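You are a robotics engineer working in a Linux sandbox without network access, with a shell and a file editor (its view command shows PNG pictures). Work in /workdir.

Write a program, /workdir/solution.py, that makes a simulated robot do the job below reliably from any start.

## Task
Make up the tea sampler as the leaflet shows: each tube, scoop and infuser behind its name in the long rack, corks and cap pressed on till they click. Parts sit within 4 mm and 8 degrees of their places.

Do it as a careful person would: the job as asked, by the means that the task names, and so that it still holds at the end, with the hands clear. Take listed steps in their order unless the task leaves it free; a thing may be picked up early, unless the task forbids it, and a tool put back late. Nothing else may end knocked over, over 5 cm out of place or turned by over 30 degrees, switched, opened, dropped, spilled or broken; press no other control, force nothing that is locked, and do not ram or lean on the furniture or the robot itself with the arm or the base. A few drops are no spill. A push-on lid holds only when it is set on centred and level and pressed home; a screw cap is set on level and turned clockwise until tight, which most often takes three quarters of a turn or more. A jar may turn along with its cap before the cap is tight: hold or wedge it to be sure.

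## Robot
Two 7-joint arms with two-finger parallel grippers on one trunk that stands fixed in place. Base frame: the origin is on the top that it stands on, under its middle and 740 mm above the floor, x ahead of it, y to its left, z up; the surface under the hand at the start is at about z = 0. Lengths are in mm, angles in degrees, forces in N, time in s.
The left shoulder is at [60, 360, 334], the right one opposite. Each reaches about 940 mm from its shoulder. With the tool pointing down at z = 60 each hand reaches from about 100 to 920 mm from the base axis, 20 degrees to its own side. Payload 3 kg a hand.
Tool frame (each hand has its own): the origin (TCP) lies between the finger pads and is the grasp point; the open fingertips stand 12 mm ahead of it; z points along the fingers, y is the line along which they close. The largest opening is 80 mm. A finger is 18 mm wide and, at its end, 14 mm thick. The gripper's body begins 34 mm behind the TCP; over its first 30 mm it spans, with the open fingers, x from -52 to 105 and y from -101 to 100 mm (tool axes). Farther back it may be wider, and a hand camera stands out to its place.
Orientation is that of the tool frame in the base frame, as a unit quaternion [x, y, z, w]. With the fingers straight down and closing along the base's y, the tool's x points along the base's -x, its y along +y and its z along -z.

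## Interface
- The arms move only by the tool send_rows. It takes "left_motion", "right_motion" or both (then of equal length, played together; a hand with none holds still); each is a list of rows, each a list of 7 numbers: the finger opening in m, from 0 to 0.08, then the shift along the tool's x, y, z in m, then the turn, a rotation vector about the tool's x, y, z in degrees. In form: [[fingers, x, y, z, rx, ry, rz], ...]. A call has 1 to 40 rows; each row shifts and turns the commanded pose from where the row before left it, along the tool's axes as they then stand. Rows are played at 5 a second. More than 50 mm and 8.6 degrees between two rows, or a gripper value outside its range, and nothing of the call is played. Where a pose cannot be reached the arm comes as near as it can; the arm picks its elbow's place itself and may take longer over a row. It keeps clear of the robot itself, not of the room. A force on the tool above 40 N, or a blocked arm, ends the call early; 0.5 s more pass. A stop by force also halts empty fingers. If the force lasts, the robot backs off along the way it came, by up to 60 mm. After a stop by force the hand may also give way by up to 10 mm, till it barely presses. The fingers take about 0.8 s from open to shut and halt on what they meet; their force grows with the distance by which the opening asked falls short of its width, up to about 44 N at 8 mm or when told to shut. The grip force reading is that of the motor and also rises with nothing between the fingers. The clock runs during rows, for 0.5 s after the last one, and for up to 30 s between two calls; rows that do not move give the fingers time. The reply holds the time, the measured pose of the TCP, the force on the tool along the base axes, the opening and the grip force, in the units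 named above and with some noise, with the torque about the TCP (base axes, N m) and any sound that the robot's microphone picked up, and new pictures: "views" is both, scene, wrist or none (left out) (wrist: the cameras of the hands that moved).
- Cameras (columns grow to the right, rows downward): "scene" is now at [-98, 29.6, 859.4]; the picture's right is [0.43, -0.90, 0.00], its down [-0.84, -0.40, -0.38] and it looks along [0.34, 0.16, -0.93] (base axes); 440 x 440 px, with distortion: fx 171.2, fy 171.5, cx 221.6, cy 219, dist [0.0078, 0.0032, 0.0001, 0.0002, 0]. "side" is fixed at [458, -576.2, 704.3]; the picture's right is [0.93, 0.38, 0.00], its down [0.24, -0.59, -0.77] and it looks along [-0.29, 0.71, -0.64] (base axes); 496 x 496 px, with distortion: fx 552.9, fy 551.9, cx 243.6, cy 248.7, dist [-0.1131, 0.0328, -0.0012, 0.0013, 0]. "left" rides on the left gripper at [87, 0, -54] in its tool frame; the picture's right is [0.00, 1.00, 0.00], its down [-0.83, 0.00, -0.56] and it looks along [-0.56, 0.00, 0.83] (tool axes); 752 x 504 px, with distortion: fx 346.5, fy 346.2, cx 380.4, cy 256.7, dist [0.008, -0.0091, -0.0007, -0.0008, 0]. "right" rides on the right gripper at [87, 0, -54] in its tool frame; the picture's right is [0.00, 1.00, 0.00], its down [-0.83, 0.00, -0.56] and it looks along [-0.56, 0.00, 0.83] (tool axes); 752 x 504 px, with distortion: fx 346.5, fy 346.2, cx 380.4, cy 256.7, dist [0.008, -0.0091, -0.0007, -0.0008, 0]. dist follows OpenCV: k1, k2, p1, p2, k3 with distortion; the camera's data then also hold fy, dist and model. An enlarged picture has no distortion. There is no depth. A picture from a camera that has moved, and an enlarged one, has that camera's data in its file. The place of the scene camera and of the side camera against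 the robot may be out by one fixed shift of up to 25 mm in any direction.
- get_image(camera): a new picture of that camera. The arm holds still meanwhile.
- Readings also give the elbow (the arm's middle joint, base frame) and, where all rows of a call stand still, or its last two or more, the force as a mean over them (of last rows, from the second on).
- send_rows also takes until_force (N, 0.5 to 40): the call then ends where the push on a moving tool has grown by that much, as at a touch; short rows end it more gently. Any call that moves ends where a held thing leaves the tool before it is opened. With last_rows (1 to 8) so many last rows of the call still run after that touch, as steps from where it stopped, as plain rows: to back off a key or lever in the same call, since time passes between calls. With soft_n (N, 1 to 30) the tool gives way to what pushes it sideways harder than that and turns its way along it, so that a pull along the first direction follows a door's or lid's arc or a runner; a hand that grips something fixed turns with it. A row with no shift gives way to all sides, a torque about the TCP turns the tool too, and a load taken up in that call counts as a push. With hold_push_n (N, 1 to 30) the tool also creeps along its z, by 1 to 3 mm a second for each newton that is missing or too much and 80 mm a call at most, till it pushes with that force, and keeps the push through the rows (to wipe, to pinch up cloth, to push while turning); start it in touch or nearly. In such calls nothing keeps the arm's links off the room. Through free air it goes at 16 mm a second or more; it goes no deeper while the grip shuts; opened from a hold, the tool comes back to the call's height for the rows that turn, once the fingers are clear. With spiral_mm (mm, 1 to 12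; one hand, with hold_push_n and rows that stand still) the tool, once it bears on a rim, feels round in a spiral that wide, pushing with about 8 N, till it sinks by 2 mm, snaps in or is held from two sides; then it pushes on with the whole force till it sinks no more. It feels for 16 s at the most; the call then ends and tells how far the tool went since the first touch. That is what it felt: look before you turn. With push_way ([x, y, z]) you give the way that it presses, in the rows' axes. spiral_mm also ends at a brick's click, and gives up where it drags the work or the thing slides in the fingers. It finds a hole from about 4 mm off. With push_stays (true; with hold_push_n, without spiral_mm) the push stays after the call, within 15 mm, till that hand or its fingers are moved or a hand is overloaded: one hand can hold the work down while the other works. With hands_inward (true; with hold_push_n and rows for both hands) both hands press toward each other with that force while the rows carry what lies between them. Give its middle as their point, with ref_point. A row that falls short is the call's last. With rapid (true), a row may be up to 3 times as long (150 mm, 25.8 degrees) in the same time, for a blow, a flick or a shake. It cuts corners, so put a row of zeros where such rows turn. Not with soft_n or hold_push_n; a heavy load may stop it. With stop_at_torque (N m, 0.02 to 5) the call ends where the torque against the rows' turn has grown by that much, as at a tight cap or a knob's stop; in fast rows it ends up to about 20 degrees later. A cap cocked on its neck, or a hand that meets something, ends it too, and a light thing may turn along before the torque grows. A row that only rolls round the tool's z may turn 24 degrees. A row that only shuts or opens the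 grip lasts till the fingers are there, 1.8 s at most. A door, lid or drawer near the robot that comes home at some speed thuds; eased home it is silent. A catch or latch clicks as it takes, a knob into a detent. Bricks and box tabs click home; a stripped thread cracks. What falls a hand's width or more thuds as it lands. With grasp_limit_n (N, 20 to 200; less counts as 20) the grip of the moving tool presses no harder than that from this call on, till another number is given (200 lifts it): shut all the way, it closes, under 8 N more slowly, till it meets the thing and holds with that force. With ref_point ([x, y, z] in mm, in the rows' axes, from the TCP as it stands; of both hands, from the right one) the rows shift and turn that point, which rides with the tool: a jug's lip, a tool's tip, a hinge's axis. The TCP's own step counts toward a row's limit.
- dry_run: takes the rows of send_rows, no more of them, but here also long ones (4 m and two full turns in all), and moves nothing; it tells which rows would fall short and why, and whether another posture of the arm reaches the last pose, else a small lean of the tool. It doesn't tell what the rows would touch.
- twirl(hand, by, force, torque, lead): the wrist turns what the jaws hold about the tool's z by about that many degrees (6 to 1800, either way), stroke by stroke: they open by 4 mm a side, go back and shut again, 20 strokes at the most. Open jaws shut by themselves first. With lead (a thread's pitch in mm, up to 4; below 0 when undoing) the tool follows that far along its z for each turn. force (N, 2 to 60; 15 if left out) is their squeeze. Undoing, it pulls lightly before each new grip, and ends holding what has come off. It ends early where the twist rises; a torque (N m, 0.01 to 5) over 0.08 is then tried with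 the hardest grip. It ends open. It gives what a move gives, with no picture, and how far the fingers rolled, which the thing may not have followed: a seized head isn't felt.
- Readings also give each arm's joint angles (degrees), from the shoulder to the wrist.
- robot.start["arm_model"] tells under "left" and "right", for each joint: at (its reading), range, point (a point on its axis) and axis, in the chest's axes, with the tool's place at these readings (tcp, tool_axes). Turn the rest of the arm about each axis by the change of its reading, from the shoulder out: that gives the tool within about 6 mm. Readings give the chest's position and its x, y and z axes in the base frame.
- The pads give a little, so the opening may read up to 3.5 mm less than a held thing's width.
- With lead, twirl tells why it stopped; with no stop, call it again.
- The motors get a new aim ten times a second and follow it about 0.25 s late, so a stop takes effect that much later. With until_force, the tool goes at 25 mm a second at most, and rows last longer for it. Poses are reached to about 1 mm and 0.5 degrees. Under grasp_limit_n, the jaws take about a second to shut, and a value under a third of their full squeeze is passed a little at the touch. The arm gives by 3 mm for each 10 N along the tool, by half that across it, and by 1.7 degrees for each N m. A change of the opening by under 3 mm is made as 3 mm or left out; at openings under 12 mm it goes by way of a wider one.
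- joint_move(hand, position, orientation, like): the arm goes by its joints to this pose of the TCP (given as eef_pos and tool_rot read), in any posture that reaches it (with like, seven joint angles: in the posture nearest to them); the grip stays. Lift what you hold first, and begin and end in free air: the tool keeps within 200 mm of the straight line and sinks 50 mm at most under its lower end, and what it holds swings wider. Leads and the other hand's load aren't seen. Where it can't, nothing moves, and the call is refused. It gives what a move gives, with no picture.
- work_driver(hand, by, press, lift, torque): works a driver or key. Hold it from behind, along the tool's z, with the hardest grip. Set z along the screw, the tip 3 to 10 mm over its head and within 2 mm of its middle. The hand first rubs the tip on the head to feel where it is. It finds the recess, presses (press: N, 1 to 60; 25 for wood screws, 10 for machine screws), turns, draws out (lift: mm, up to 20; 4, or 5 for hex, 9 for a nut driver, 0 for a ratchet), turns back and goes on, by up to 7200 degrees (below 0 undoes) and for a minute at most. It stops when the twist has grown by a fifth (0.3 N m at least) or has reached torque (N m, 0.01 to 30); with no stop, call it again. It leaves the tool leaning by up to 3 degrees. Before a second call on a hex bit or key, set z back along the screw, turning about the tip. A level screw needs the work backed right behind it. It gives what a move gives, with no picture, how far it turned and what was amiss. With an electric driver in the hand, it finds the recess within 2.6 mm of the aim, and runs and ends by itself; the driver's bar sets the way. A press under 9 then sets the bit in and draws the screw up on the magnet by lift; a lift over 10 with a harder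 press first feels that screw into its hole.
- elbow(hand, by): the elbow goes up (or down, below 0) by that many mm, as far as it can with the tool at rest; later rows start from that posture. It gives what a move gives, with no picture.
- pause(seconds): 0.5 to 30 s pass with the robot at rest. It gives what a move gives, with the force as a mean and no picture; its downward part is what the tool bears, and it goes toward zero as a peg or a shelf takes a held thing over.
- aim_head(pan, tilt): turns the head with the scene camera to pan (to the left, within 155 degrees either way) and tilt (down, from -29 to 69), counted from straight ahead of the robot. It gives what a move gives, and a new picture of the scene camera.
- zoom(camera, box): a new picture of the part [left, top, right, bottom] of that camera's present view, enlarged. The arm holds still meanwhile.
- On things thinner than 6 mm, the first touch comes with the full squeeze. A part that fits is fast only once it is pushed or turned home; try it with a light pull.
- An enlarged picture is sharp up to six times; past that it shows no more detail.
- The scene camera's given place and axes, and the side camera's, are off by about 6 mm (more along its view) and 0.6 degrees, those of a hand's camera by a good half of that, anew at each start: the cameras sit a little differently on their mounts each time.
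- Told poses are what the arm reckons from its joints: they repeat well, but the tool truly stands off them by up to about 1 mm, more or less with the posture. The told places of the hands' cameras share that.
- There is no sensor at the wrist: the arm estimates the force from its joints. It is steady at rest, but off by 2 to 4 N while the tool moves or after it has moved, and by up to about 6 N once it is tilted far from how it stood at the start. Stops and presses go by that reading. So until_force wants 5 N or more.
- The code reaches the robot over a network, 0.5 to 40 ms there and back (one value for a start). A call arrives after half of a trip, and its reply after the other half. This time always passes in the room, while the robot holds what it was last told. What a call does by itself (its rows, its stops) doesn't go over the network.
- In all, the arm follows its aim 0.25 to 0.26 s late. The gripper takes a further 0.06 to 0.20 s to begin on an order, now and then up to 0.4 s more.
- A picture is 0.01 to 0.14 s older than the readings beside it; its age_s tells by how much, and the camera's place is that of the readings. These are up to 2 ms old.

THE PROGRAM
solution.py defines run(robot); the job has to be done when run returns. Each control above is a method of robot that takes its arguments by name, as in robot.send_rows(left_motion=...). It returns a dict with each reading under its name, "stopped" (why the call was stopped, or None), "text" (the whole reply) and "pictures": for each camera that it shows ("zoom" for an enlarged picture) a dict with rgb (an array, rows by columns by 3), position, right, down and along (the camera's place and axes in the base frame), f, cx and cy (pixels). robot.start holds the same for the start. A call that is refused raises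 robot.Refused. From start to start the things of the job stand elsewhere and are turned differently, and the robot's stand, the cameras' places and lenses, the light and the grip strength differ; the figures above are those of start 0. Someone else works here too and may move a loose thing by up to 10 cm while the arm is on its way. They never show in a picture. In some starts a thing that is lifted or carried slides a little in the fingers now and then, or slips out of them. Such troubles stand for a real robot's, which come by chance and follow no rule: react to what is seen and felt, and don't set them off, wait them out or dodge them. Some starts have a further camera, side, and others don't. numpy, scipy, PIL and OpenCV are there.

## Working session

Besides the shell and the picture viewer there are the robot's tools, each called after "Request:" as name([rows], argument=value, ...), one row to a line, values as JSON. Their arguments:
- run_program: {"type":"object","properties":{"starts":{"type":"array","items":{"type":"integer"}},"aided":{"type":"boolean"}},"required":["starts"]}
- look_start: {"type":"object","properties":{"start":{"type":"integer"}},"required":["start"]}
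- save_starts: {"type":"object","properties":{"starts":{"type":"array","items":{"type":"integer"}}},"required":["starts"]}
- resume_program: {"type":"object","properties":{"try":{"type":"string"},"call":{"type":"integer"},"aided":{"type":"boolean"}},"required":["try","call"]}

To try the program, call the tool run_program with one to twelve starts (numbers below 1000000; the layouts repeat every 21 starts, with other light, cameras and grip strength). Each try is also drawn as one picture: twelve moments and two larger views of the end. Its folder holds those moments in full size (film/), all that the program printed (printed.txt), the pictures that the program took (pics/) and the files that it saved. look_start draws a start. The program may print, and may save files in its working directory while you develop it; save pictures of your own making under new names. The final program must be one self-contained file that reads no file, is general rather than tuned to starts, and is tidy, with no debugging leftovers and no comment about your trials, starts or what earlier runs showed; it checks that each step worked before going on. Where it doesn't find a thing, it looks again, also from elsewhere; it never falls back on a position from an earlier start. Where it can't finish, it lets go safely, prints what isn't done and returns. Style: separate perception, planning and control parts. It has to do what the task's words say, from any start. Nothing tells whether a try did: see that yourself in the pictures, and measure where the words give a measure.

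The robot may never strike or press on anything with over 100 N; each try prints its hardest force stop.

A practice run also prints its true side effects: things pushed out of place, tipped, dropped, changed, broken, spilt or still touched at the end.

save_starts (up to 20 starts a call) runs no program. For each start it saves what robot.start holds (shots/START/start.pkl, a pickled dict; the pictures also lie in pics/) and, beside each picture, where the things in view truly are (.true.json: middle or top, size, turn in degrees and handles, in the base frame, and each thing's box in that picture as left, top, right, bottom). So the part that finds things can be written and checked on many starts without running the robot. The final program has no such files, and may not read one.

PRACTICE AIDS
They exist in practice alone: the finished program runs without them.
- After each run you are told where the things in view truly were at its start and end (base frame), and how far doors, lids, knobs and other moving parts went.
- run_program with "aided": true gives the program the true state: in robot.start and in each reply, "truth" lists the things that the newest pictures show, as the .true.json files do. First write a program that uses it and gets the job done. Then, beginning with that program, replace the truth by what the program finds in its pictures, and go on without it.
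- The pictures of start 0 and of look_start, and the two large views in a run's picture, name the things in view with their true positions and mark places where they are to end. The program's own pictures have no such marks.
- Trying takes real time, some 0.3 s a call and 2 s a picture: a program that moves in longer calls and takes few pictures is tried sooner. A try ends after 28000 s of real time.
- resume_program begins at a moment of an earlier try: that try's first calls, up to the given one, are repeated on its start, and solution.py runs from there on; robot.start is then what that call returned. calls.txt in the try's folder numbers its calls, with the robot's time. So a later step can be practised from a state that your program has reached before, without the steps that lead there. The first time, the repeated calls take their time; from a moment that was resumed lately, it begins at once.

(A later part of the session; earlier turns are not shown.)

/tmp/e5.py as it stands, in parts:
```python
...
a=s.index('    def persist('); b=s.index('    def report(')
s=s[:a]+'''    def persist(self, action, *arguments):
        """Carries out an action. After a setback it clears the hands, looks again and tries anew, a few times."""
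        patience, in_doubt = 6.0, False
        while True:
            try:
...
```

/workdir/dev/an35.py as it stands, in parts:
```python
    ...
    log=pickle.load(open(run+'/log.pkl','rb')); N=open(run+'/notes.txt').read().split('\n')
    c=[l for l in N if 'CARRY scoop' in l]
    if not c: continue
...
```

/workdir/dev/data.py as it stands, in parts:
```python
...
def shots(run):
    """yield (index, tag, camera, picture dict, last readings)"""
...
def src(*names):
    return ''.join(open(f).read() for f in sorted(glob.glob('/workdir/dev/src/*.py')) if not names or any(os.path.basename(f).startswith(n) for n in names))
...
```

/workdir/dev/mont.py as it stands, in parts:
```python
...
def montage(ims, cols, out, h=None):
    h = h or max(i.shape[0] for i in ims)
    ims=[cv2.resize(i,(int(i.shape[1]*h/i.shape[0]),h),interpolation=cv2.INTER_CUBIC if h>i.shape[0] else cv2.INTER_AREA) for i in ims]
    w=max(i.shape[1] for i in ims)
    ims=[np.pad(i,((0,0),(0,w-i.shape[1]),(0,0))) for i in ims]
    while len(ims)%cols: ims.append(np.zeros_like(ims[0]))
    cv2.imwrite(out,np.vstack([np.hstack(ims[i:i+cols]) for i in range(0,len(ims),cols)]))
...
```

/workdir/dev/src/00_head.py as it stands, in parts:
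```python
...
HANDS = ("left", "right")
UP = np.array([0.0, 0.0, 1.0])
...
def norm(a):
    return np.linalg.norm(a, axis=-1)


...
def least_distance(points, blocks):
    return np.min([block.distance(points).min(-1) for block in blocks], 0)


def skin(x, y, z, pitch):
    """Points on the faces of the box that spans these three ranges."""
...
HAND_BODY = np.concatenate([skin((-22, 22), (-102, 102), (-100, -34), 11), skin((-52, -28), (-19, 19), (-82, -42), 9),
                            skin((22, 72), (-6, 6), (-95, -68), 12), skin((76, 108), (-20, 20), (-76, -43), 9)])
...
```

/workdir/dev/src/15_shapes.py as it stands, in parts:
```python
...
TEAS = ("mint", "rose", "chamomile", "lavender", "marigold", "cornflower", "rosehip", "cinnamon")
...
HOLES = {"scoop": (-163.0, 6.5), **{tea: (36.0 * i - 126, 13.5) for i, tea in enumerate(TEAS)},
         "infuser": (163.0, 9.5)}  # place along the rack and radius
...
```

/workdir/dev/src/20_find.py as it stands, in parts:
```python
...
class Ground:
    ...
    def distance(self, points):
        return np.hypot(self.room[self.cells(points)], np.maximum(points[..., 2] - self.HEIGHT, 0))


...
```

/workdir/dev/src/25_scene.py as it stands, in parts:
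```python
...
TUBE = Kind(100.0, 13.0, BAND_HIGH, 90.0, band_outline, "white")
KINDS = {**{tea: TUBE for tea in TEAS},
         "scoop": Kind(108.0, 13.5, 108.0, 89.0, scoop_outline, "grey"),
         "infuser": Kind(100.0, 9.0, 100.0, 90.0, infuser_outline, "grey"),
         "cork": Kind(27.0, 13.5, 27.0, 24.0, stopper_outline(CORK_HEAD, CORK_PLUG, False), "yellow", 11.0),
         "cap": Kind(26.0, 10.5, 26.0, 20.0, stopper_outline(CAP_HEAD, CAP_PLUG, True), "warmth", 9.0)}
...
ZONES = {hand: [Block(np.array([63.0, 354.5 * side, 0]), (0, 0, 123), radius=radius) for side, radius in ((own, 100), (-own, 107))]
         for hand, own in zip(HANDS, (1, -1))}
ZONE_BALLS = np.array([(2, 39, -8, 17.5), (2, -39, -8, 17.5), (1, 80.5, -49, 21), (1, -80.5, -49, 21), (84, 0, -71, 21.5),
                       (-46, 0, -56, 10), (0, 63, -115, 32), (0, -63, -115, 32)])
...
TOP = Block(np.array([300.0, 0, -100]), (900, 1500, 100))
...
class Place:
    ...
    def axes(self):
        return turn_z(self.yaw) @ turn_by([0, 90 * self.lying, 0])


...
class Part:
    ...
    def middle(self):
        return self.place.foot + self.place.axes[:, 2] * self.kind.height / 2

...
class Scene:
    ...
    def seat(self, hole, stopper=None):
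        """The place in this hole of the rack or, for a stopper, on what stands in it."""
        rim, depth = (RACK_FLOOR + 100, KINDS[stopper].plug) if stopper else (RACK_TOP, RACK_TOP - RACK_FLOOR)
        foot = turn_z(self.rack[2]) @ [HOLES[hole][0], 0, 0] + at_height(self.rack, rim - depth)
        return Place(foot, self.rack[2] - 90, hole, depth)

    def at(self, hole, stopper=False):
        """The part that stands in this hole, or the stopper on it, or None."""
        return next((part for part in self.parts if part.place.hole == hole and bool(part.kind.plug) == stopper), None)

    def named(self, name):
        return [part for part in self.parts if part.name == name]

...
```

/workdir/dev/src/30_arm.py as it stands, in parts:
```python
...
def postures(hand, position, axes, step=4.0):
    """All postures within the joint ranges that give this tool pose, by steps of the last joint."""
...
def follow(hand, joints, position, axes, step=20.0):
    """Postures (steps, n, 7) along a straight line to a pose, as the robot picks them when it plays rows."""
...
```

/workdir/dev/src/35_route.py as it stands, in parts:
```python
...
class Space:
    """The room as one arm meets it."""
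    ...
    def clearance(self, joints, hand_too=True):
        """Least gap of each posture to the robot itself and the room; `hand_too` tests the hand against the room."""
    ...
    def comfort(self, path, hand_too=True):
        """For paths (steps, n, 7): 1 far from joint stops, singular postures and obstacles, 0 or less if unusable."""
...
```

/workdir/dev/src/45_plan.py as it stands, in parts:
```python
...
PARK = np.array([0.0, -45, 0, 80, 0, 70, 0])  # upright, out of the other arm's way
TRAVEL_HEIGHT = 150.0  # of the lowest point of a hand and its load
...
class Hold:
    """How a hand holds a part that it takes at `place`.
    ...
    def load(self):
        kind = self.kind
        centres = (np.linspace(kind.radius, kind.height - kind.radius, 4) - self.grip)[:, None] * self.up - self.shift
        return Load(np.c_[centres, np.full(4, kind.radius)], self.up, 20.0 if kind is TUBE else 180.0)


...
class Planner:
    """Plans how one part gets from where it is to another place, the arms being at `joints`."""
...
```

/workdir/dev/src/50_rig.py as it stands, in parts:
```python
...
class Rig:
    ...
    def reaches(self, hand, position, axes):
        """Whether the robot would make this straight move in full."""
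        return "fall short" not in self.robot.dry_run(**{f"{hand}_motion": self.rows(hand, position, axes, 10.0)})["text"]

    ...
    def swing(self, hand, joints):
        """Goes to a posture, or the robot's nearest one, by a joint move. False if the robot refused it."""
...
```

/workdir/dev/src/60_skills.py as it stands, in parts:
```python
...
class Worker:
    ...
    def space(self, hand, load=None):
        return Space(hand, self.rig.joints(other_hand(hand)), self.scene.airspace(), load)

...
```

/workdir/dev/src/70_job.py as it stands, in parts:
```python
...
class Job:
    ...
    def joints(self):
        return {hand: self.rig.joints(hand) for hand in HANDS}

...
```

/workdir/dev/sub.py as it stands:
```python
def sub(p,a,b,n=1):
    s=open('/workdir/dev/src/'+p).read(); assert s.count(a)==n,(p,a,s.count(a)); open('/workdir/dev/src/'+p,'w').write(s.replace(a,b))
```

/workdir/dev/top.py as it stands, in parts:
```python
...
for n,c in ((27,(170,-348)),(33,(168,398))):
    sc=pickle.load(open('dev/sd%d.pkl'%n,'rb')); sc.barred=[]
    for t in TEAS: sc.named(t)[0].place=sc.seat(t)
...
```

View /workdir/v/a.png

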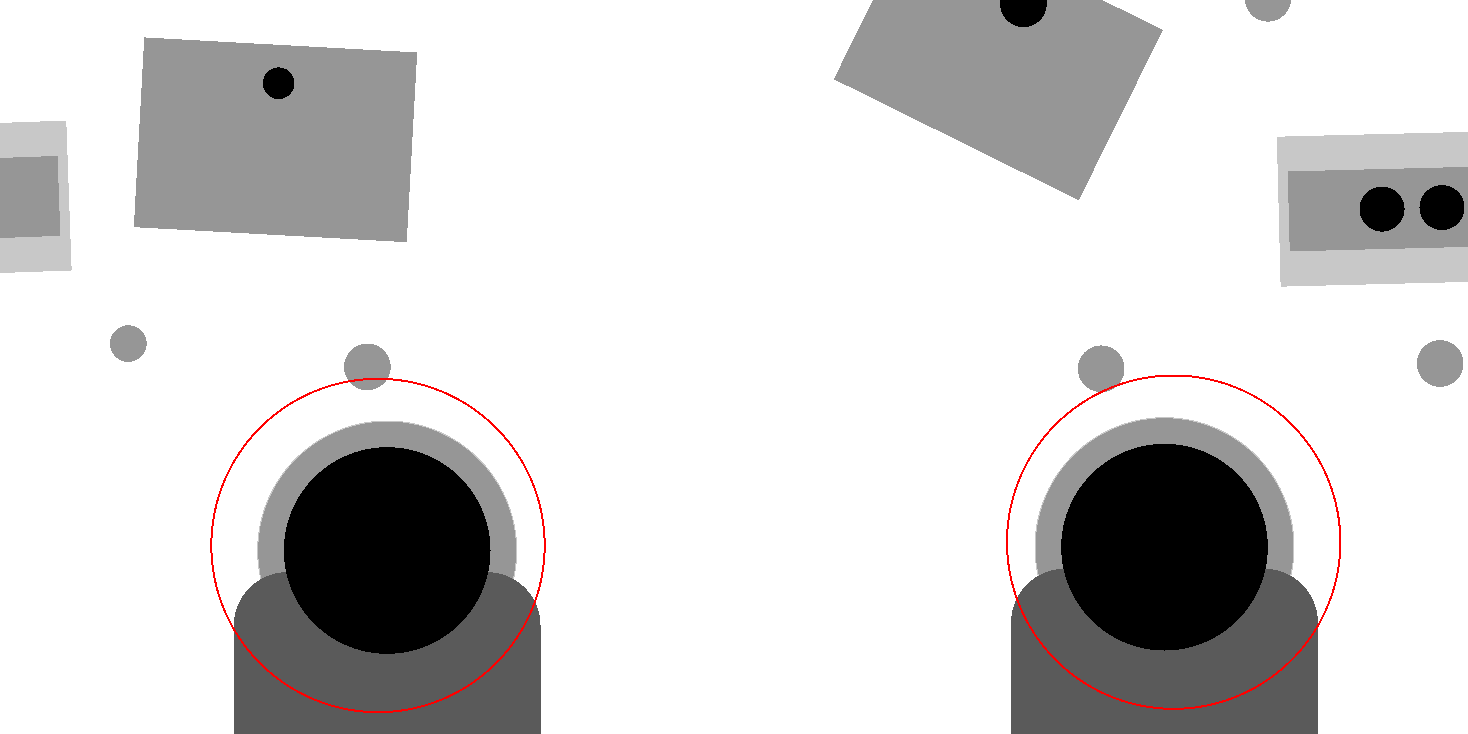

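```bash
cd /workdir && cat > dev/why6.py <<'E'
import sys,time; sys.path.insert(0,'dev')
from data import *
exec(src()); np.set_printoptions(precision=1,suppress=True,linewidth=200)
n=int(sys.argv[1]); c={27:(170,-348),33:(168,398)}[n]
sc=pickle.load(open('dev/sd%d.pkl'%n,'rb')); sc.barred=[]
for t in TEAS: sc.named(t)[0].place=sc.seat(t)
p=min(sc.named('cork'),key=lambda p:norm(p.middle[:2]-c)); print(p.middle)
P=Planner(sc,p,{h:PARK for h in HANDS}); solids=[b for b in P.solids if b.distance(p.middle)<260]
BODY=np.concatenate([HAND_BODY,skin((-52, -28), (-19, 19), (-82, -42), 3)])
for hand in HANDS:
 for side in (0,-10,10,-20,20):
  for tip in ((0,0),(4,3),(4,9),(8,4)):
    R=[]
    for l in range(-72,40,2):
        H=Hold(hand,p.kind,p.place,l,False,tip); T=np.arange(-60,60,2.)+(180 if l>0 else 0); A=np.array([H.axes(p.place,t) for t in T]); tcp=H.tcp(p.place,A)+side*A[:,:,1]
        Z=ZONE_BALLS[:,:3]@A.swapaxes(1,2)+tcp[:,None]
        zz=ZONES[hand][(hand=='left')!=(c[1]>0)].distance(Z)-ZONE_BALLS[:,3]; ok=zz.min(1)>-8
        if not ok.any(): continue
        T,A,tcp,zz=T[ok],A[ok],tcp[ok],zz[ok]
        B=BODY@A.swapaxes(1,2)+tcp[:,None]
        g=np.c_[zz.min(1),least_distance(B,solids),least_distance(B,[sc.ground])]
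        m=np.minimum(g[:,0],g[:,1:].min(1)-1)
        for i in np.argsort(-m)[:3]:
            if m[i]<-3: continue
            Q=postures(hand,tcp[i],A[i])
            if len(Q):
                sp=Space(hand,PARK,P.solids); cs=sp.comfort(Q[None],False); q=Q[cs.argmax()]
                if cs.max()>0: R.append((round(m[i],1),l,T[i],g[i],zz[i].argmin(),round(cs.max(),2),sp.clearance(q,False).round(),q.round()))
    for r in sorted(R,key=lambda r:-min(r[0],r[5]*20))[:1]: print(hand,side,tip,*r,flush=True)
E
export OMP_NUM_THREADS=1; (python3 dev/why6.py 27 > /tmp/a.txt & python3 dev/why6.py 33 > /tmp/b.txt; wait); cat /tmp/a.txt /tmp/b.txt
```

```text
[ 170.1 -348.1   13.5]
right 0 (4, 9) -1.3 -54 -4.0 [-0.2 -0.3  2.5] 4 0.59 [26.] [ 71.  33. -52. 164.  41.  64. -28.]
right -10 (4, 9) -1.3 -54 -6.0 [-1.3 -0.3  0. ] 4 0.75 [31.] [  73.  -79. -118.  160.  -67.  100.   56.]
right 10 (4, 9) -1.3 -54 -4.0 [-0.8 -0.3  8.9] 1 0.38 [18.] [ 67.  29. -49. 164.  38.  62. -24.]
right -20 (4, 9) -1.3 -54 -4.0 [-0.8 -0.3  0. ] 4 0.75 [31.] [  69.  -85. -118.  159.  -70.  108.   56.]
right -20 (8, 4) -1.5 -64 -18.0 [-1.5  1.   0. ] 1 0.65 [28.] [ -3.  24.  -7. 160.  10.  60.  -4.]
right 20 (4, 3) -2.9 -52 0.0 [-2.  -1.9 19.4] 4 0.02 [6.] [ 143.  -21. -145.  167.  -14.   49.   16.]
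right 20 (4, 9) -1.0 -52 0.0 [-1.   0.7 20. ] 4 0.17 [11.] [-48.  22.  43. 167. -19.  51.  20.]
right 20 (8, 4) -2.4 -54 24.0 [-2.4 -0.4 41.4] 4 0.01 [5.] [ 21.  17.  -1. 167.  -3.  50.   0.]
[167.  398.   13.4]
left 0 (0, 0) 3.7 -56 24.0 [ 3.7  6.4 76.3] 4 0.27 [14.] [-54.  22.  24. 165. -14.  53.  12.]
left 0 (4, 3) 8.0 -56 26.0 [ 8.   9.4 74.9] 4 0.39 [19.] [-109.  -67.  119.  158.   62.   93.  -48.]
left 0 (4, 9) 8.9 -56 24.0 [ 8.9 12.8 77.3] 4 0.36 [18.] [ 72.  66. -62. 159.  61.  92. -48.]
left 0 (8, 4) 9.4 -56 30.0 [10.3 10.4 70.7] 0 0.59 [26.] [-49.  20.  19. 164.  -6.  53.   8.]
left -10 (0, 0) 1.2 -54 28.0 [ 1.2  8.2 84.5] 4 0.49 [22.] [ 69.  61. -60. 160.  63.  87. -44.]
left -10 (4, 3) 5.5 -54 28.0 [ 5.5  8.2 83.2] 0 0.45 [21.] [ 22.  23. -34. 165.  27.  55. -16.]
left -10 (4, 9) 6.1 -54 26.0 [ 6.1 11.3 87.7] 4 0.45 [21.] [ 27.  22. -37. 165.  26.  56. -16.]
left -10 (8, 4) 7.8 -54 30.0 [ 8.5  8.8 81.2] 0 0.5 [23.] [ 45.  34. -51. 162.  43.  65. -28.]
left 10 (0, 0) 3.9 -56 24.0 [ 3.9  6.4 66.8] 4 0.44 [20.] [-13.  20.  -9. 165.   5.  52.  -4.]
left 10 (4, 3) 8.2 -56 24.0 [ 8.2  9.4 68. ] 4 0.47 [21.] [ 123.  -22. -154.  164.  -16.   54.   12.]
left 10 (4, 9) 10.4 -58 28.0 [10.4 13.  64.5] 0 0.67 [29.] [ 25.  27. -40. 163.  26.  61. -20.]
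left 10 (8, 4) 9.4 -56 34.0 [ 9.5 10.4 61.8] 0 1.0 [42.] [-125.   68.   60.  158.  -60.   89.   52.]
left -20 (0, 0) 1.7 -54 24.0 [ 1.7  6.6 96.4] 0 0.21 [12.] [-155.  -23.  148.  165.   28.   55.  -16.]
left -20 (4, 3) 3.8 -52 28.0 [ 3.8  7.9 93.7] 4 0.45 [21.] [ 57.  39. -56. 163.  51.  69. -32.]
left -20 (4, 9) 5.6 -54 24.0 [ 5.6 11.5 97. ] 0 0.27 [14.] [-93. -85. 116. 158.  72. 112. -52.]
left -20 (8, 4) 6.1 -52 34.0 [ 6.2  7.1 87.1] 0 0.66 [28.] [-113.  -58.  118.  160.   63.   87.  -40.]
left 20 (0, 0) 3.6 -56 28.0 [ 3.6  6.4 57.7] 4 0.9 [36.] [-121.   64.   59.  159.  -61.   88.   48.]
left 20 (4, 3) 7.8 -56 28.0 [ 7.8  9.4 56.7] 1 0.96 [39.] [  59.  -64. -120.  159.  -60.   89.   48.]
left 20 (4, 9) 9.3 -60 32.0 [ 9.3 10.6 54. ] 1 1.0 [41.] [-111.   50.   55.  159.  -47.   77.   40.]
left 20 (8, 4) 9.8 -54 22.0 [ 9.8 12.8 61.1] 1 0.62 [27.] [-104.   44.   56.  161.  -49.   71.   36.]
```

```bash
cd /workdir && for r in runs/01[78]_start* runs/020_start*; do awk -v r=${r#runs/} '/CARRY scoop/{if(l)print l, "feels", n, a; l=r" "$0; n=0; a=""; on=1; next} /CARRY/{on=0} on&&/ feel /{n++} on&&/attitude/{a=$0} END{if(l)print l,"feels",n,a}' $r/notes.txt; done | sed 's/CARRY scoop//; s/, False, (0, 0)//; s/ \+/ /g; s/_start/ /; s/np.float64//; s/array//' | cut -c1-140
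```

```text
017 45 592 [220. 655. 6.] to scoop ('left', 30) 60.0 63.0 0.69 1.0 1.0 feels 11 
017 49 555 [325. 278. 6.] to scoop ('right', 0) -120.0 -120.0 1.0 1.0 1.0 feels 0 
017 49 584 [325. 277. 6.] to scoop ('right', 0) -120.0 -120.0 1.0 1.0 1.0 feels 0 
017 49 608 [325. 277. 6.] to scoop ('right', 0) -120.0 -120.0 1.0 1.0 1.0 feels 0 
017 52 504 [318. 301. 6.] to scoop ('right', 0) -120.0 -120.0 1.0 1.0 1.0 feels 1 
017 54 517 [387. 444. 6.] to scoop ('left', 60) 69.0 66.0 0.42 1.0 0.33 feels 0 
017 54 536 [387. 444. 6.] to scoop ('left', 60) 69.0 66.0 0.42 1.0 0.33 feels 0 
017 54 565 [387. 444. 6.] to scoop ('left', 60) 69.0 66.0 0.42 1.0 0.33 feels 0 
017 61 542 [377. 291. 6.] to scoop ('left', 0) 75.0 75.0 0.64 1.0 1.0 feels 34 
018 43 543 [387. 310. 6.] to scoop ('right', 0) -120.0 -120.0 1.0 1.0 1.0 feels 1 
018 47 511 [345. 408. 6.] to None ('right', 15) -150.0 -150.0 0.65 1.0 1.0 feels 1 
018 47 541 [344. 408. 6.] to scoop ('right', -15) -60.0 -60.0 0.67 1.0 0.83 feels 1 
018 50 531 [330. 380. 6.] to scoop ('left', 15) 60.0 60.0 0.52 1.0 1.0 feels 1 
018 56 535 [311. 342. 6.] to scoop ('right', 0) -120.0 -120.0 1.0 1.0 1.0 feels 1 
018 58 575 [259. 522. 6.] to scoop ('left', -40) -105.0 -105.0 0.2 1.0 0.0 feels 1 
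018 59 521 [411. 355. 6.] to scoop ('right', 5) -120.0 -120.0 0.71 1.0 0.89 feels 1 
018 60 625 [262. 563. 6.] to scoop ('left', 15) 60.0 60.0 0.68 1.0 1.0 feels 1 
018 63 586 [248. 519. 6.] to scoop ('left', -50) -120.0 -123.0 0.2 1.0 0.0 feels 1 
018 72 519 [220. 576. 6.] to scoop ('left', -45) -105.0 -105.0 0.2 1.0 0.0 feels 1 
018 73 512 [318. 302. 6.] to scoop ('right', 0) -120.0 -120.0 1.0 1.0 1.0 feels 1 
018 74 643 [310. 665. 6.] to scoop ('left', -25) -120.0 -117.0 0.6 1.0 0.5 feels 1 
020 65 549 [405. 539. 6.] to scoop ('left', 25) 60.0 60.0 0.55 1.0 1.0 feels 1 591 attitude (([-2.1, 0.1, 2.9]), (0.96))
020 66 593 [220. 655. 6.] to scoop ('left', 25) 75.0 75.0 0.57 1.0 1.0 feels 5 643 attitude (([ 0.2, -0.1, 1.5]), (1.0))
020 67 559 [333. 592. 6.] to scoop ('left', -45) -105.0 -105.0 0.2 1.0 0.0 feels 1 600 attitude (([-0.9, 0.2, 0.5]), (0.88))
020 70 512 [325. 278. 6.] to scoop ('right', 0) -120.0 -120.0 1.0 1.0 1.0 feels 1 551 attitude (([-0.5, 0.5, 0.4]), (0.56))
020 76 537 [356. 479. 6.] to scoop ('left', -60) -120.0 -117.0 0.2 1.0 0.0 feels 1 
020 76 585 [356. 478. 6.] to scoop ('left', -60) -120.0 -117.0 0.2 1.0 0.0 feels 1 
020 76 631 [359. 479. 6.] to scoop ('left', -60) -120.0 -117.0 0.2 1.0 0.0 feels 1 
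020 76 677 [360. 479. 6.] to scoop ('left', -60) -120.0 -117.0 0.2 1.0 0.0 feels 1 
020 76 724 [362. 478. 6.] to scoop ('left', -60) -120.0 -117.0 0.2 1.0 0.0 feels 1 
020 78 495 [401. 556. 6.] to scoop ('left', 25) 60.0 63.0 0.51 1.0 1.0 feels 1 531 attitude (([0.2, 0.1, 6.3]), (0.97))
020 78 531 [298. 392. 12.] to scoop ('right', 5) -120.0 -120.0 0.71 1.0 1.0 feels 0 
020 82 540 [377. 289. 6.] to scoop ('left', 0) 90.0 90.0 0.63 1.0 1.0 feels 47 
```

```bash
cd /workdir && cat dev/sub.py && cat > /tmp/e.py <<'E'
import sys; sys.path.insert(0,'dev')
from sub import sub
sub('30_arm',"(0, 0, -74, 0, 56),","(0, 0, -74, 0, 66),")
sub('30_arm',"(1, 0, 0, 74, 56),","(1, 0, 0, 74, 66),")
sub('25_scene',"near = [name for name in HOLES if not scene.at(name) and abs(HOLES[name][0] - HOLES[hole][0]) < 80]",
 "near = [name for name in HOLES if name == hole or not scene.at(name) and abs(HOLES[name][0] - HOLES[hole][0]) < 80]")
sub('60_skills',"""        if not rig.swing(hand, joints) and space.comfort(follow(hand, rig.joints(hand), *pose))[0] > 0:
            self.move""","""        if not rig.swing(hand, joints) and space.comfort(follow(hand, rig.joints(hand), *pose))[0] > 0 and rig.reaches(hand, *pose):
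            self.move""")
sub('45_plan',"""        return np.arange(-180.0, 180, 15)[:, None] + [0, 3, -3, 6, -6]
""","""        if self.kind is KINDS["scoop"]:
            return np.array([[turn] for turn in np.arange(-180, 180, 7.5) if self.firmness(turn) > 0])
        return np.arange(-180.0, 180, 15)[:, None] + [0, 3, -3, 6, -6]

    def firmness(self, turn):
        \"\"\"A mark for the grip: the scoop creeps in the fingers if a pad is on its cut-away side.\"\"\"
        return np.interp(abs(np.cos(np.radians(turn))), [0.2, 0.4, 0.5], [0, 0.15, 1]) if self.kind is KINDS["scoop"] else 1.0
""")
sub('45_plan',"min(room, 0.2 + 0.8 * sight))","min(room, 0.2 + 0.8 * sight, hold.firmness(turn)))")
sub('45_plan',"TIP_HOLDS = ((0, 0), (4, 3), (8, -3))","TIP_HOLDS = ((0, 0), (4, 3), (8, -3), (4, 9))")
sub('45_plan',"""                 (least_distance(body, near + [TOP, self.scene.ground]) - 2.5) / 4.5,
""","""                 np.interp(least_distance(body, near + [TOP, self.scene.ground]), [-15, -2, 3, 7], [-4, 0, 0.1, 1]),
""")
sub('45_plan','''        for tilt in (0, 9, 18, 27)[:3 if hold.kind is TUBE else 4]:
            turn = tilt * np.cross(UP, away / norm(away))
''','''        away /= norm(away)
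        for tilt, shift in WAYS_UP:
            if tilt > hold.load().tilt:
                continue
            turn = tilt * np.cross(UP, away)
''')
sub('45_plan',"tcps = tcp + max(TRAVEL_HEIGHT - lowest, 0) * shares[:, None] * UP","tcps = tcp + shares[:, None] * (max(TRAVEL_HEIGHT - lowest, 0) * UP + shift * away)")
sub('45_plan',"            if tilt:\n","            if tilt or shift:\n")
sub('45_plan',"GOOD = 0.5","WAYS_UP = ((0, 0), (9, 0), (0, 50), (18, 0), (9, 90), (27, 0))  # tilt and shift away from the near shoulder\nGOOD = 0.5")
sub('45_plan',"straight up, or leaning off the near shoulder","straight up, or off the near shoulder")
E
python3 /tmp/e.py; cp dev/plan_test.py /tmp/pt.py; export OMP_NUM_THREADS=1; (timeout 550 python3 dev/plan_test.py 27 34 40 > /tmp/a.txt 2>&1 & timeout 550 python3 dev/plan_test.py 33 36 41 > /tmp/b.txt 2>&1; wait); cat /tmp/a.txt /tmp/b.txt
```

```text
def sub(p,a,b,n=1):
    s=open('/workdir/dev/src/'+p).read(); assert s.count(a)==n,(p,a,s.count(a)); open('/workdir/dev/src/'+p,'w').write(s.replace(a,b))
6 71 kL-50> cork NONE
13 106 kL-40(0.44)> scL-60(0.20)
19 54 caR-55(4, 3)(0.43)!
12 135 kL-55(4, 3)(0.36)> scL> scR25(0.46)
15 78 
20 116 kR-20(0.41) scR5(0.48)Traceback (most recent call last):
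  File "/tmp/e.py", line 3, in <module>
    sub('30_arm',"(0, 0, -74, 0, 56),","(0, 0, -74, 0, 66),")
    ~~~^^^^^^^^^^^^^^^^^^^^^^^^^^^^^^^^^^^^^^^^^^^^^^^^^^^^^^
  File "/workdir/dev/sub.py", line 2, in sub
    s=open('/workdir/dev/src/'+p).read(); assert s.count(a)==n,(p,a,s.count(a)); open('/workdir/dev/src/'+p,'w').write(s.replace(a,b))
      ~~~~^^^^^^^^^^^^^^^^^^^^^^^
FileNotFoundError: [Errno 2] No such file or directory: '/workdir/dev/src/30_arm'
```

```bash
cd /workdir && cat > dev/sub.py <<'E'
def sub(p,a,b,n=1):
    p='/workdir/dev/src/'+p+('' if p.endswith('.py') else '.py')
    s=open(p).read(); assert s.count(a)==n,(p,a,s.count(a)); open(p,'w').write(s.replace(a,b))
E
python3 /tmp/e.py && export OMP_NUM_THREADS=1 && (timeout 570 python3 dev/plan_test.py 27 34 40 > /tmp/a.txt 2>&1 & timeout 570 python3 dev/plan_test.py 33 36 41 > /tmp/b.txt 2>&1; wait); cat /tmp/a.txt /tmp/b.txt
```

```text
6 119 kR30(8, -3)> kR-55(4, 9)(0.06)>
13 190 kL-40(4, 9)> scL-60(0.20)
19 75 caR-55(4, 9)(0.50)!
12 207 kL-55(4, 9)(0.44)> scL>
15 112 
```

```bash
cd /workdir && grep -v " route \| rack \| feel \| press " runs/020_start83/notes.txt | awk '$1>=480' | cut -c1-200 | head -60; tail -5 runs/020_start83/printed.txt | cut -c1-300; cat dev/calls.py
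```

```text
481 grip 25.9 [-0.1  0.5 -0.1] [-0.42 -0.5  -0.09] 42.0
488 see rosehip [ 0.4 -0.3 -0. ] 0.89
497 CARRY cork [ -18. -132.    0.] to cinnamon ('right', -20, False, (0, 0)) -120.0 -90.0 0.42 1.0 1.0
504 see cork [-0.7 -0.1 -0. ] 0.9
507 see cork [0.3 0.4 0.3] 0.89
511 grip 25.9 [-0.6 -1.1 -0.3] [ 0.68 -1.75  2.92] 42.2
514 REFUSED joint_move it found no way there; nothing moved
516 REFUSED joint_move it found no way there; nothing moved
517 REFUSED joint_move it found no way there; nothing moved
518 REFUSED joint_move it found no way there; nothing moved
519 REFUSED joint_move it found no way there; nothing moved
520 REFUSED joint_move it found no way there; nothing moved
521 SETBACK ('cork', 'cinnamon') no way there
531 see cork [0.3 1.3 0.2] 0.95
532 CARRY cork [ -18. -130.    0.] to cinnamon ('right', -20, False, (0, 0)) -120.0 -126.0 0.42 1.0 1.0
534 see cork [-0.1  0.3  0. ] 0.9
537 see cork [-0.1 -0.   0.2] 0.89
541 grip 25.9 [-0.2 -0.7  0.5] [ 1.14 -1.91  3.77] 42.3
544 REFUSED joint_move it found no way there; nothing moved
546 REFUSED joint_move it found no way there; nothing moved
547 REFUSED joint_move it found no way there; nothing moved
548 REFUSED joint_move it found no way there; nothing moved
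549 REFUSED joint_move it found no way there; nothing moved
550 REFUSED joint_move it found no way there; nothing moved
551 SETBACK ('cork', 'cinnamon') no way there
561 see cork [0.4 0.9 0.3] 0.89
562 CARRY cork [ -17. -129.    0.] to cinnamon ('right', -20, False, (0, 0)) -120.0 -54.0 0.43 1.0 1.0
564 see cork [-0. -0.  0.] 0.95
567 see cork [0.2 0.1 0.3] 0.81
571 grip 25.9 [-0.1  0.3 -0. ] [ 1.26 -0.55  4.14] 41.9
574 REFUSED joint_move it found no way there; nothing moved
576 REFUSED joint_move it found no way there; nothing moved
577 REFUSED joint_move it found no way there; nothing moved
578 REFUSED joint_move it found no way there; nothing moved
579 REFUSED joint_move it found no way there; nothing moved
580 REFUSED joint_move it found no way there; nothing moved
581 SETBACK ('cork', 'cinnamon') no way there
591 see cork [-0.   0.3  0.2] 0.92
592 CARRY cork [ -17. -128.    0.] to cinnamon ('right', -20, False, (0, 0)) -120.0 117.0 0.43 1.0 0.96
594 see cork [-0.1 -0.5  0. ] 0.9
597 see cork [0.1 0.5 0.4] 0.92
601 grip 25.9 [-0.3  0.5 -0. ] [ 1.23 -1.93  5.76] 42.0
604 STOPPED joint_move stopped (right hand): the held thing left the tool; the commanded pose is now the measured one
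604 HEARD thud
604 POSTURE [  32.  -25.   23.  163. -155.  -22.  -21.] [  46.  -33.   50.  162. -147.  -27.    7.]
604 SETBACK ('cork', 'cinnamon') stopped (right hand): the held thing left the tool; the commanded pose is now the measured one
624 again 19 [([182.0, -145.0, 13.0], False), ([498.0, 351.0, 14.0], True)]
624 CARRY cork [510. 357.  14.] to None ('left', 25, False, (0, 0)) -27.0 -30.0 0.56 1.0 1.0
629 see cork [-0.6  0.   0. ] 0.23
632 see cork [-4.   0.3  0.4] 0.32
632 lie 0.26 0.34 Place(foot=array([505.36721555, 337.97517073,  13.25643386]), yaw=np.float64(121.51033178114625), hole=None, depth=0.0, lying=True)
632 SETBACK ('cork', 'cinnamon') the cork is not where it was
648 again 18 [([182.0, -145.0, 13.0], False)]
666 again 18 [([182.0, -145.0, 13.0], False)]
686 again 18 [([182.0, -145.0, 13.0], False)]
708 again 18 [([182.0, -145.0, 13.0], False)]
708 SETBACK ('cork', 'cinnamon') no cork found that can be brought to its place
725 again 19 [([182.0, -145.0, 13.0], False), ([431.0, -311.0, 14.0], True)]
725 CARRY cork [ 443. -305.   14.] to None ('right', 0, False, (0, 0)) -177.0 -180.0 0.11 0.54 1.0
727 see cork [-1.1 -0.8 -0. ] 0.25
SETBACK cork cinnamon 1144 no cork found that can be brought to its place
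SETBACK cork cinnamon 1229 the cork is not where it was
SETBACK cork cinnamon 1432 no cork found that can be brought to its place
Stopped: no cork found that can be brought to its place
Not done: cork to the cinnamon hole; scoop to the scoop hole; infuser to the infuser hole; cap to the infuser hole
import pickle,sys,numpy as np
log=pickle.load(open(sys.argv[1]+'/log.pkl','rb')); np.set_printoptions(suppress=True,linewidth=200)
base=set(l.split(':')[0] for l in log[0][2]['text'].split('\n'))
for i in range(int(sys.argv[2]),min(int(sys.argv[3])+1,len(log))):
    n,k,r,t=log[i]
    if 'refused' in r: print(i,n,r['refused']); continue
    h=k.get('hand') or ('left' if 'left_motion' in k else 'right'); m=np.array(k.get(h+'_motion',[[0]*7]))
    extra=[l for l in r['text'].split('\n') if l.split(':')[0] not in base and 'mean force' not in l and 'joints allow' not in l and 'picture' not in l]
    print(i,h[0],n[:4],len(m),'t',r['time_s'],r[h+'_eef_pos'],'F',r[h+'_ft_force'],'w',r[h+'_width'],r[h+'_finger_force'],np.round(r[h+'_joint angles']).astype(int),[e[:200] for e in extra] or '')
```

```bash
cd /workdir && cat dev/src/20_find.py
```

```text
# ======================================================================== perception: finding things on the table

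TABLE = np.array([[-110.0, -800.0], [650.0, 830.0]])  # the corners of the area that is searched
TEA_TINTS = {"mint": (-0.35, -0.20), "rose": (0.25, 0.45), "chamomile": (-0.05, -0.27), "lavender": (-0.05, 0.72),
             "marigold": (0.30, -0.49), "cornflower": (-0.38, 0.84), "rosehip": (0.63, 0.15), "cinnamon": (0.16, 0.06)}
CORK_TINT, CAP_TINT = (0.13, 0.07), (-0.20, 0.36)  # all against the table's tint


def stamp(shape, yaw, pitch, reach):
    """The pattern `shape(x, y)` turned by yaw, as a kernel for plans."""
    spots = grid_of(np.array([[-reach] * 2, [reach + 1] * 2], float), pitch) @ turn_z(yaw)[:2, :2]
    return shape(spots[..., 0], spots[..., 1]).astype(np.float32)


def peaks(score, grid, floor, apart):
    """The cells of the local maxima above `floor`, best first."""
    size = 2 * int(apart / (grid[1, 0, 0] - grid[0, 0, 0])) + 1
    found = []
    for cell in sorted(map(tuple, np.argwhere((score > floor) & (score == ndimage.maximum_filter(score, size)))),
                       key=lambda cell: -score[cell]):
        if all(norm(grid[cell] - grid[other]) > apart for other in found):
            found.append(cell)
    return found


class Ground:
    """Where the table is bare, and where it is white; whatever else lies on it counts as a low obstacle."""
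    PITCH, HEIGHT = 2.5, 40.0

    def __init__(self, views):
        self.grid = grid_of(TABLE, self.PITCH)
        plans = [view.plan(self.grid, 0.0) for view in views]
        white = sum(shown & (colours.min(2) > 0.55 * (colours.max(2) + 30)) for colours, shown in plans)
        self.white = white / np.maximum(sum(shown for _, shown in plans), 1)
        self.bare, self.known = np.zeros((2,) + self.white.shape, bool)
        self.update(views, [])

    def update(self, views, blocks):
        """Takes in more views, and known things: what lies close round those is their shadow, not an obstacle."""
        for view in views:
            colours, shown = view.plan(self.grid, 0.0)
            self.bare |= shown & (norm(tint(colours) - view.wood) < 0.08)
        for block in blocks:
            self.known |= block.distance(np.pad(self.grid, ((0, 0), (0, 0), (0, 1)), constant_values=6.0)) < 22
        free = ndimage.binary_closing(self.bare) | self.known
        self.room = self.PITCH * ndimage.distance_transform_edt(np.pad(free, 1))[1:-1, 1:-1]

    def cells(self, points):
        cells = np.round((points[..., :2] - TABLE[0]) / self.PITCH).astype(int).clip(0, np.array(self.bare.shape) - 1)
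        return cells[..., 0], cells[..., 1]

    def free_around(self, spot, beside_things):
        """Whether the table is bare all round this spot or, if `beside_things` will do, taken by known things."""
        cells = self.cells(np.concatenate([ring(radius, 0) for radius in (20, 24, 28)])[:, :2] + spot[:2])
        return (self.bare[cells] | (self.known[cells] & beside_things)).mean() > 0.75

    def distance(self, points):
        return np.hypot(self.room[self.cells(points)], np.maximum(points[..., 2] - self.HEIGHT, 0))


def find_leaflets(ground):
    """A block for each leaflet: an A3 sheet that leans back at 60 degrees from a white edge on the table."""
    def strip(at, low, high):
        return lambda x, y: ((np.abs(x - at) < 12) & (np.abs(y) >= low) & (np.abs(y) < high)) / (24 * 420 / pitch ** 2)

    pitch, yaws = 2 * ground.PITCH, np.arange(-40.0, 41, 2)
    grid, white, bare = (plan[::2, ::2].astype(np.float32) for plan in (ground.grid, ground.white, ground.bare))
    scores = []
    for yaw in yaws:
        paper, beside, ahead, table = (
            cv2.filter2D(plan, -1, stamp(shape, yaw, pitch, 260), borderType=cv2.BORDER_REPLICATE)
            for plan, shape in ((white, strip(14, 0, 210)), (white, strip(14, 210, 250)),
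                                (white, strip(-14, 0, 210)), (bare, strip(-14, 0, 210))))
        scores.append((paper - ahead - beside) * (table > 0.6))
    blocks = []
    for cell in peaks(np.max(scores, 0), grid, 0.55, 300):
        axes = turn_z(yaws[np.argmax(scores, 0)[cell]]) @ turn_by([0, 30, 0])
        blocks.append(Block(at_height(grid[cell], 0) + axes @ [70, 0, 100], (75, 213, 200), axes))
    return blocks


def find_rack(views, pitch=4.0):
    """Pose (x, y, yaw) of the rack, a dark bar with a row of darker holes, or None. Its x points to the infuser."""
    def rack(x, y):
        off = np.hypot(x % 36 - 18, y)
        hole, between = (np.abs(x) < 144) & (off < 11), (np.abs(x) < 150) & (np.abs(y) < 20) & (off > 15)
        bar, table = (np.abs(x) < 180) & (np.abs(y) < 40), (np.abs(x) < 180) & (np.abs(np.abs(y) - 60) < 10)
        return sum(light / light.sum() - dark / dark.sum() for light, dark in ((between, hole), (table, bar)))

    grid = grid_of(TABLE, pitch)
    plans = [view.plan(grid, RACK_TOP) for view in views]
    count = sum(shown for _, shown in plans)
    level = sum(np.log(colour[..., 0] + 10) * shown for colour, shown in plans) / np.maximum(count, 1)
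    level = np.where(count > 0, level, np.median(level[count > 0]) - 0.5).astype(np.float32)
    guesses = []
    for yaw in np.arange(-180.0, 0, 2.5):
        score = cv2.filter2D(level, -1, stamp(rack, yaw, pitch, 196))
        guesses.append((score.max(), *grid.reshape(-1, 2)[score.argmax()], yaw))
    _, x, y, yaw = max(guesses)
    rims = holes_outline(HOLES)
    fits = [fit_outline(views, lambda pose, view: rims.placed(at_height(pose, 0), turn_z(pose[2])),
                        [x + shift * np.cos(np.radians(yaw)), y + shift * np.sin(np.radians(yaw)), way],
                        [6, 6, 2], (6, 4, 3, 3)) for way in (yaw, yaw + 180) for shift in (-36, 0, 36)]
    best = max(fits, key=lambda fit: fit.support)
    return best.values if best.support > 0.2 else None


def probe(view, spots, pattern):
    """Colours at a pattern of points (towards the camera, aside, up) about each spot, and where all are shown."""
    towards = view.position[:2] - spots
    towards /= np.maximum(norm(towards), 1e-6)[:, None]
    xy = spots[:, None] + pattern[:, :1] * towards[:, None] + pattern[:, 1:2] * (towards[:, None, ::-1] * [-1, 1])
    colours, shown = view.colours(np.concatenate([xy, np.broadcast_to(pattern[:, 2:], xy.shape[:2] + (1,))], -1))
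    return colours, shown.all(1)


def fan(radius, z, angles):
    """Pattern points on a level circle; angle 0 is towards the camera."""
    angles = np.radians(angles)
    return np.stack([radius * np.cos(angles), radius * np.sin(angles), np.full(len(angles), float(z))], 1)


def score_map(views, grid, height, rate, share):
    """For each spot the mean of its best marks `rate(view, spots)`, from this share of the views that show it."""
    spots = grid.reshape(-1, 2)
    marks = np.full((len(views), len(spots)), np.nan)
    for row, view in zip(marks, views):
        seen = view.plan(grid, height)[1].ravel()
        row[seen] = rate(view, spots[seen])
    used = np.maximum(np.ceil(share * np.isfinite(marks).sum(0)), 2)
    ranked = -np.sort(-np.nan_to_num(marks).clip(0), 0)
    return ((ranked * (np.arange(len(views))[:, None] < used)).sum(0) / used).reshape(grid.shape[:2])


def rate_head(radius):
    """Marks for a stopper's dark head of this radius on the light table."""
    inside = np.concatenate([fan(0.72 * radius, 26, np.arange(0, 360, 45)), fan(radius, 16, [-35, 0, 35])])
    outside = fan(radius + 4.5, 26, np.linspace(75, 285, 9))

    def rate(view, spots):
        colours, shown = probe(view, spots, np.concatenate([inside, outside]))
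        dark, light = np.split(colours[..., 1] + 5, [len(inside)], 1)
        return np.where(shown, 1 - np.sort(dark, 1)[:, -2] / np.sort(light, 1)[:, 2], np.nan)
    return rate


def rate_band(view, spots):
    """Marks for the white band of a tube in a stand: paler than what is below, above and beside it."""
    z = STAND_FLOOR + (BAND_LOW + BAND_HIGH) / 2
    pattern = [fan(BAND_RADIUS, z + up, np.arange(-60, 61, 20)) for up in (0, -16, 17)] + [fan(21, z, [-75, 75])]
    colours, shown = probe(view, spots, np.concatenate(pattern))
    band, below, above, beside = np.split(colours.min(2), [7, 14, 21], 1)
    marks = np.sort((band - np.maximum(below, above)) / (band + 40), 1)[:, 1:].clip(-0.2, 0.5).mean(1)
    marks *= (5 * np.median(band / (colours[:, :7].max(2) + 10), 1) - 1.25).clip(0, 1)
    level = np.median(band, 1)
    marks = np.minimum(marks, (level - beside.max(1)) / (level + 40) + 0.15)
    return np.where(shown & (norm(view.position[:2] - spots) > 0.2 * (view.position[2] - z)), marks, np.nan)


def stand_places(pose, side):
    """The feet of a stand's four tubes and of its tool; `side` is where the back tube stands."""
    places = np.array([[0, -58, 0], [0, 0, 0], [0, 58, 0], [68, 58 * side, 0], [68, 0, 0]], float)
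    return places @ turn_z(pose[2]).T + at_height(pose, STAND_FLOOR)


def find_stands(views, pitch=2.5):
    """The two stands, by the bands of their tubes: for each its pose and side, as `stand_places` takes them."""
    grid = grid_of(TABLE, pitch)
    marks = np.sqrt(ndimage.maximum_filter(score_map(views, grid, STAND_FLOOR + BAND_HIGH, rate_band, 0.6), 3))
    best, how = np.zeros(marks.shape), np.zeros(marks.shape + (2,))
    for side in (1, -1):
        for yaw in np.arange(-180.0, 180, 2):
            shifts = np.round(stand_places([0, 0, yaw], side)[:4, :2] / pitch).astype(int)
            score = np.mean([np.roll(marks, -shift, (0, 1)) for shift in shifts], 0) ** 2
            how[score > best] = yaw, side
            best = np.maximum(best, score)
    stands = []
    for cell in peaks(best, grid, 0.12, 150)[:2]:
        yaw, side = how[cell]

        def bands(pose, view, side=side):
            return Outline.join([seen_from(view, band_outline, foot, np.eye(3)) for foot in stand_places(pose, side)[:4]])

        stands.append((fit_outline(views, bands, [*grid[cell], yaw], [4, 4, 3], (4, 3, 2, 2), "white").values, side))
    return stands


def tint_at(views, centre, radius):
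    """The tint, against the table's, of a level disc, in the views that look down on it most steeply."""
    disc = np.concatenate([ring(radius * share, 0, 12) for share in (0.35, 0.7, 1.0)]) + centre
    tints = []
    for view in sorted(views, key=lambda view: norm((view.position - centre)[:2])):
        colours, shown = view.colours(disc)
        if shown.all():
            tints.append(tint(np.median(colours, 0)) - view.wood)
    return np.mean(tints[:2], 0) if tints else np.full(2, 9.0)


def name_teas(views, feet):
    """Which tea each tube holds: {tea: foot}. A tube whose colour fits none is left out."""
    seen = np.array([tint_at(views, foot + 71 * UP, 6) for foot in feet]).reshape(-1, 2)
    misfit = norm(seen[:, None] - np.array([TEA_TINTS[tea] for tea in TEAS]))
    return {TEAS[j]: feet[i] for i, j in zip(*linear_sum_assignment(misfit ** 2)) if misfit[i, j] < 0.25}


def find_stoppers(views, ground):
    """("cork" or "cap", spot) of what may be stoppers on the table, the clearest first."""
    grid = grid_of(TABLE, 3.0)
    score = np.maximum(*(score_map(views, grid, 26, rate_head(radius), 0.7) for radius in (13.5, 10.5)))
    found = []
    for cell in peaks(score, grid, 0.1, 18):
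        if ground.free_around(grid[cell], True):
            cork, cap = norm(tint_at(views, at_height(grid[cell], 22), 5) - [CORK_TINT, CAP_TINT])
            if min(cork, cap) < 0.2:
                found.append(("cork" if cork < cap else "cap", grid[cell]))
    return found
```

```bash
cd /workdir && python3 dev/calls.py runs/020_start83 600 606 | cut -c1-250; python3 - <<'E'
import pickle
log=pickle.load(open('runs/020_start83/log.pkl','rb'))
seen={}
for i,(n,k,r,t) in enumerate(log):
    if i>=590:
        for e in r.get('truth',[]) or []:
            if 'cork' in e['name'] and e['centre'][2]<100: seen.setdefault((tuple(e['centre']),e.get('tilt')),i)
print(seen)
E
cat dev/mont.py; ls runs/020_start83/pics | tail -150 | head -3
```

```text
600 r send 7 t 902.1 [-17.5, -127.8, 26.6] F [1.2, -1.8, 5.5] w 37.8 0.0 [ -23  -18  137  161 -144    8   20] 
601 r send 2 t 903.5 [-17.5, -127.9, 26.7] F [1.2, -1.9, 5.8] w 25.9 42.0 [ -23  -18  137  161 -144    8   20] 
602 r send 4 t 904.8 [-17.5, -128.5, 76.0] F [1.2, -2.2, 1.0] w 25.9 41.6 [  20  -18   91  165 -136   -3    9] 
603 r send 4 t 906.1 [-17.6, -128.3, 176.3] F [0.6, -1.7, 1.6] w 25.9 42.4 [  51  -36   58  163 -145  -28   16] 
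604 r join 1 t 927.8 [24.2, -110.6, 186.8] F [2.0, -0.9, 3.3] w 0.0 32.8 [  46  -33   50  162 -147  -27    7] ['heard: thud', 'stopped (right hand): the held thing left the tool; the commanded pose is now the measured one']
605 r join 1 t 929.4 [92.6, -131.2, 195.8] F [0.4, -0.3, 2.1] w 0.0 32.5 [  36  -37   51  163 -157  -29   11] 
606 r join 1 t 930.7 [154.5, -22.7, 265.6] F [1.4, -3.4, 0.4] w 0.0 32.7 [  45  -31   30  155 -164  -12   -4] 
{}
import sys, cv2, numpy as np
def montage(ims, cols, out, h=None):
    h = h or max(i.shape[0] for i in ims)
    ims=[cv2.resize(i,(int(i.shape[1]*h/i.shape[0]),h),interpolation=cv2.INTER_CUBIC if h>i.shape[0] else cv2.INTER_AREA) for i in ims]
    w=max(i.shape[1] for i in ims)
    ims=[np.pad(i,((0,0),(0,w-i.shape[1]),(0,0))) for i in ims]
    while len(ims)%cols: ims.append(np.zeros_like(ims[0]))
    cv2.imwrite(out,np.vstack([np.hstack(ims[i:i+cols]) for i in range(0,len(ims),cols)]))
if __name__=='__main__':
    out,cols,h=sys.argv[1],int(sys.argv[2]),int(sys.argv[3])
    ims=[]
    for f in sys.argv[4:]:
        i=cv2.imread(f); 
        p=f.split('/'); cv2.putText(i,(p[1][:16]+' ' if len(p)>2 else '')+p[-1][:-4],(5,15),0,.5,(0,255,0),1); ims.append(i)
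    montage(ims,cols,out,h)
551_right.json
551_right.png
554_right.json
```

```bash
cd /workdir && python3 - <<'E'
import sys; sys.path.insert(0,'dev')
from data import *; from mont import montage
S=[s for s in shots('runs/020_start83') if 604<s[0]<=625]
print([(s[0],s[2]) for s in S])
ims=[cv2.imread(s[3]['file']) for s in S][:6]
montage(ims,2,'v/a.png',504)
E
```

```text
[(612, 'left'), (614, 'left'), (616, 'left'), (620, 'right'), (622, 'right'), (624, 'right')]
```

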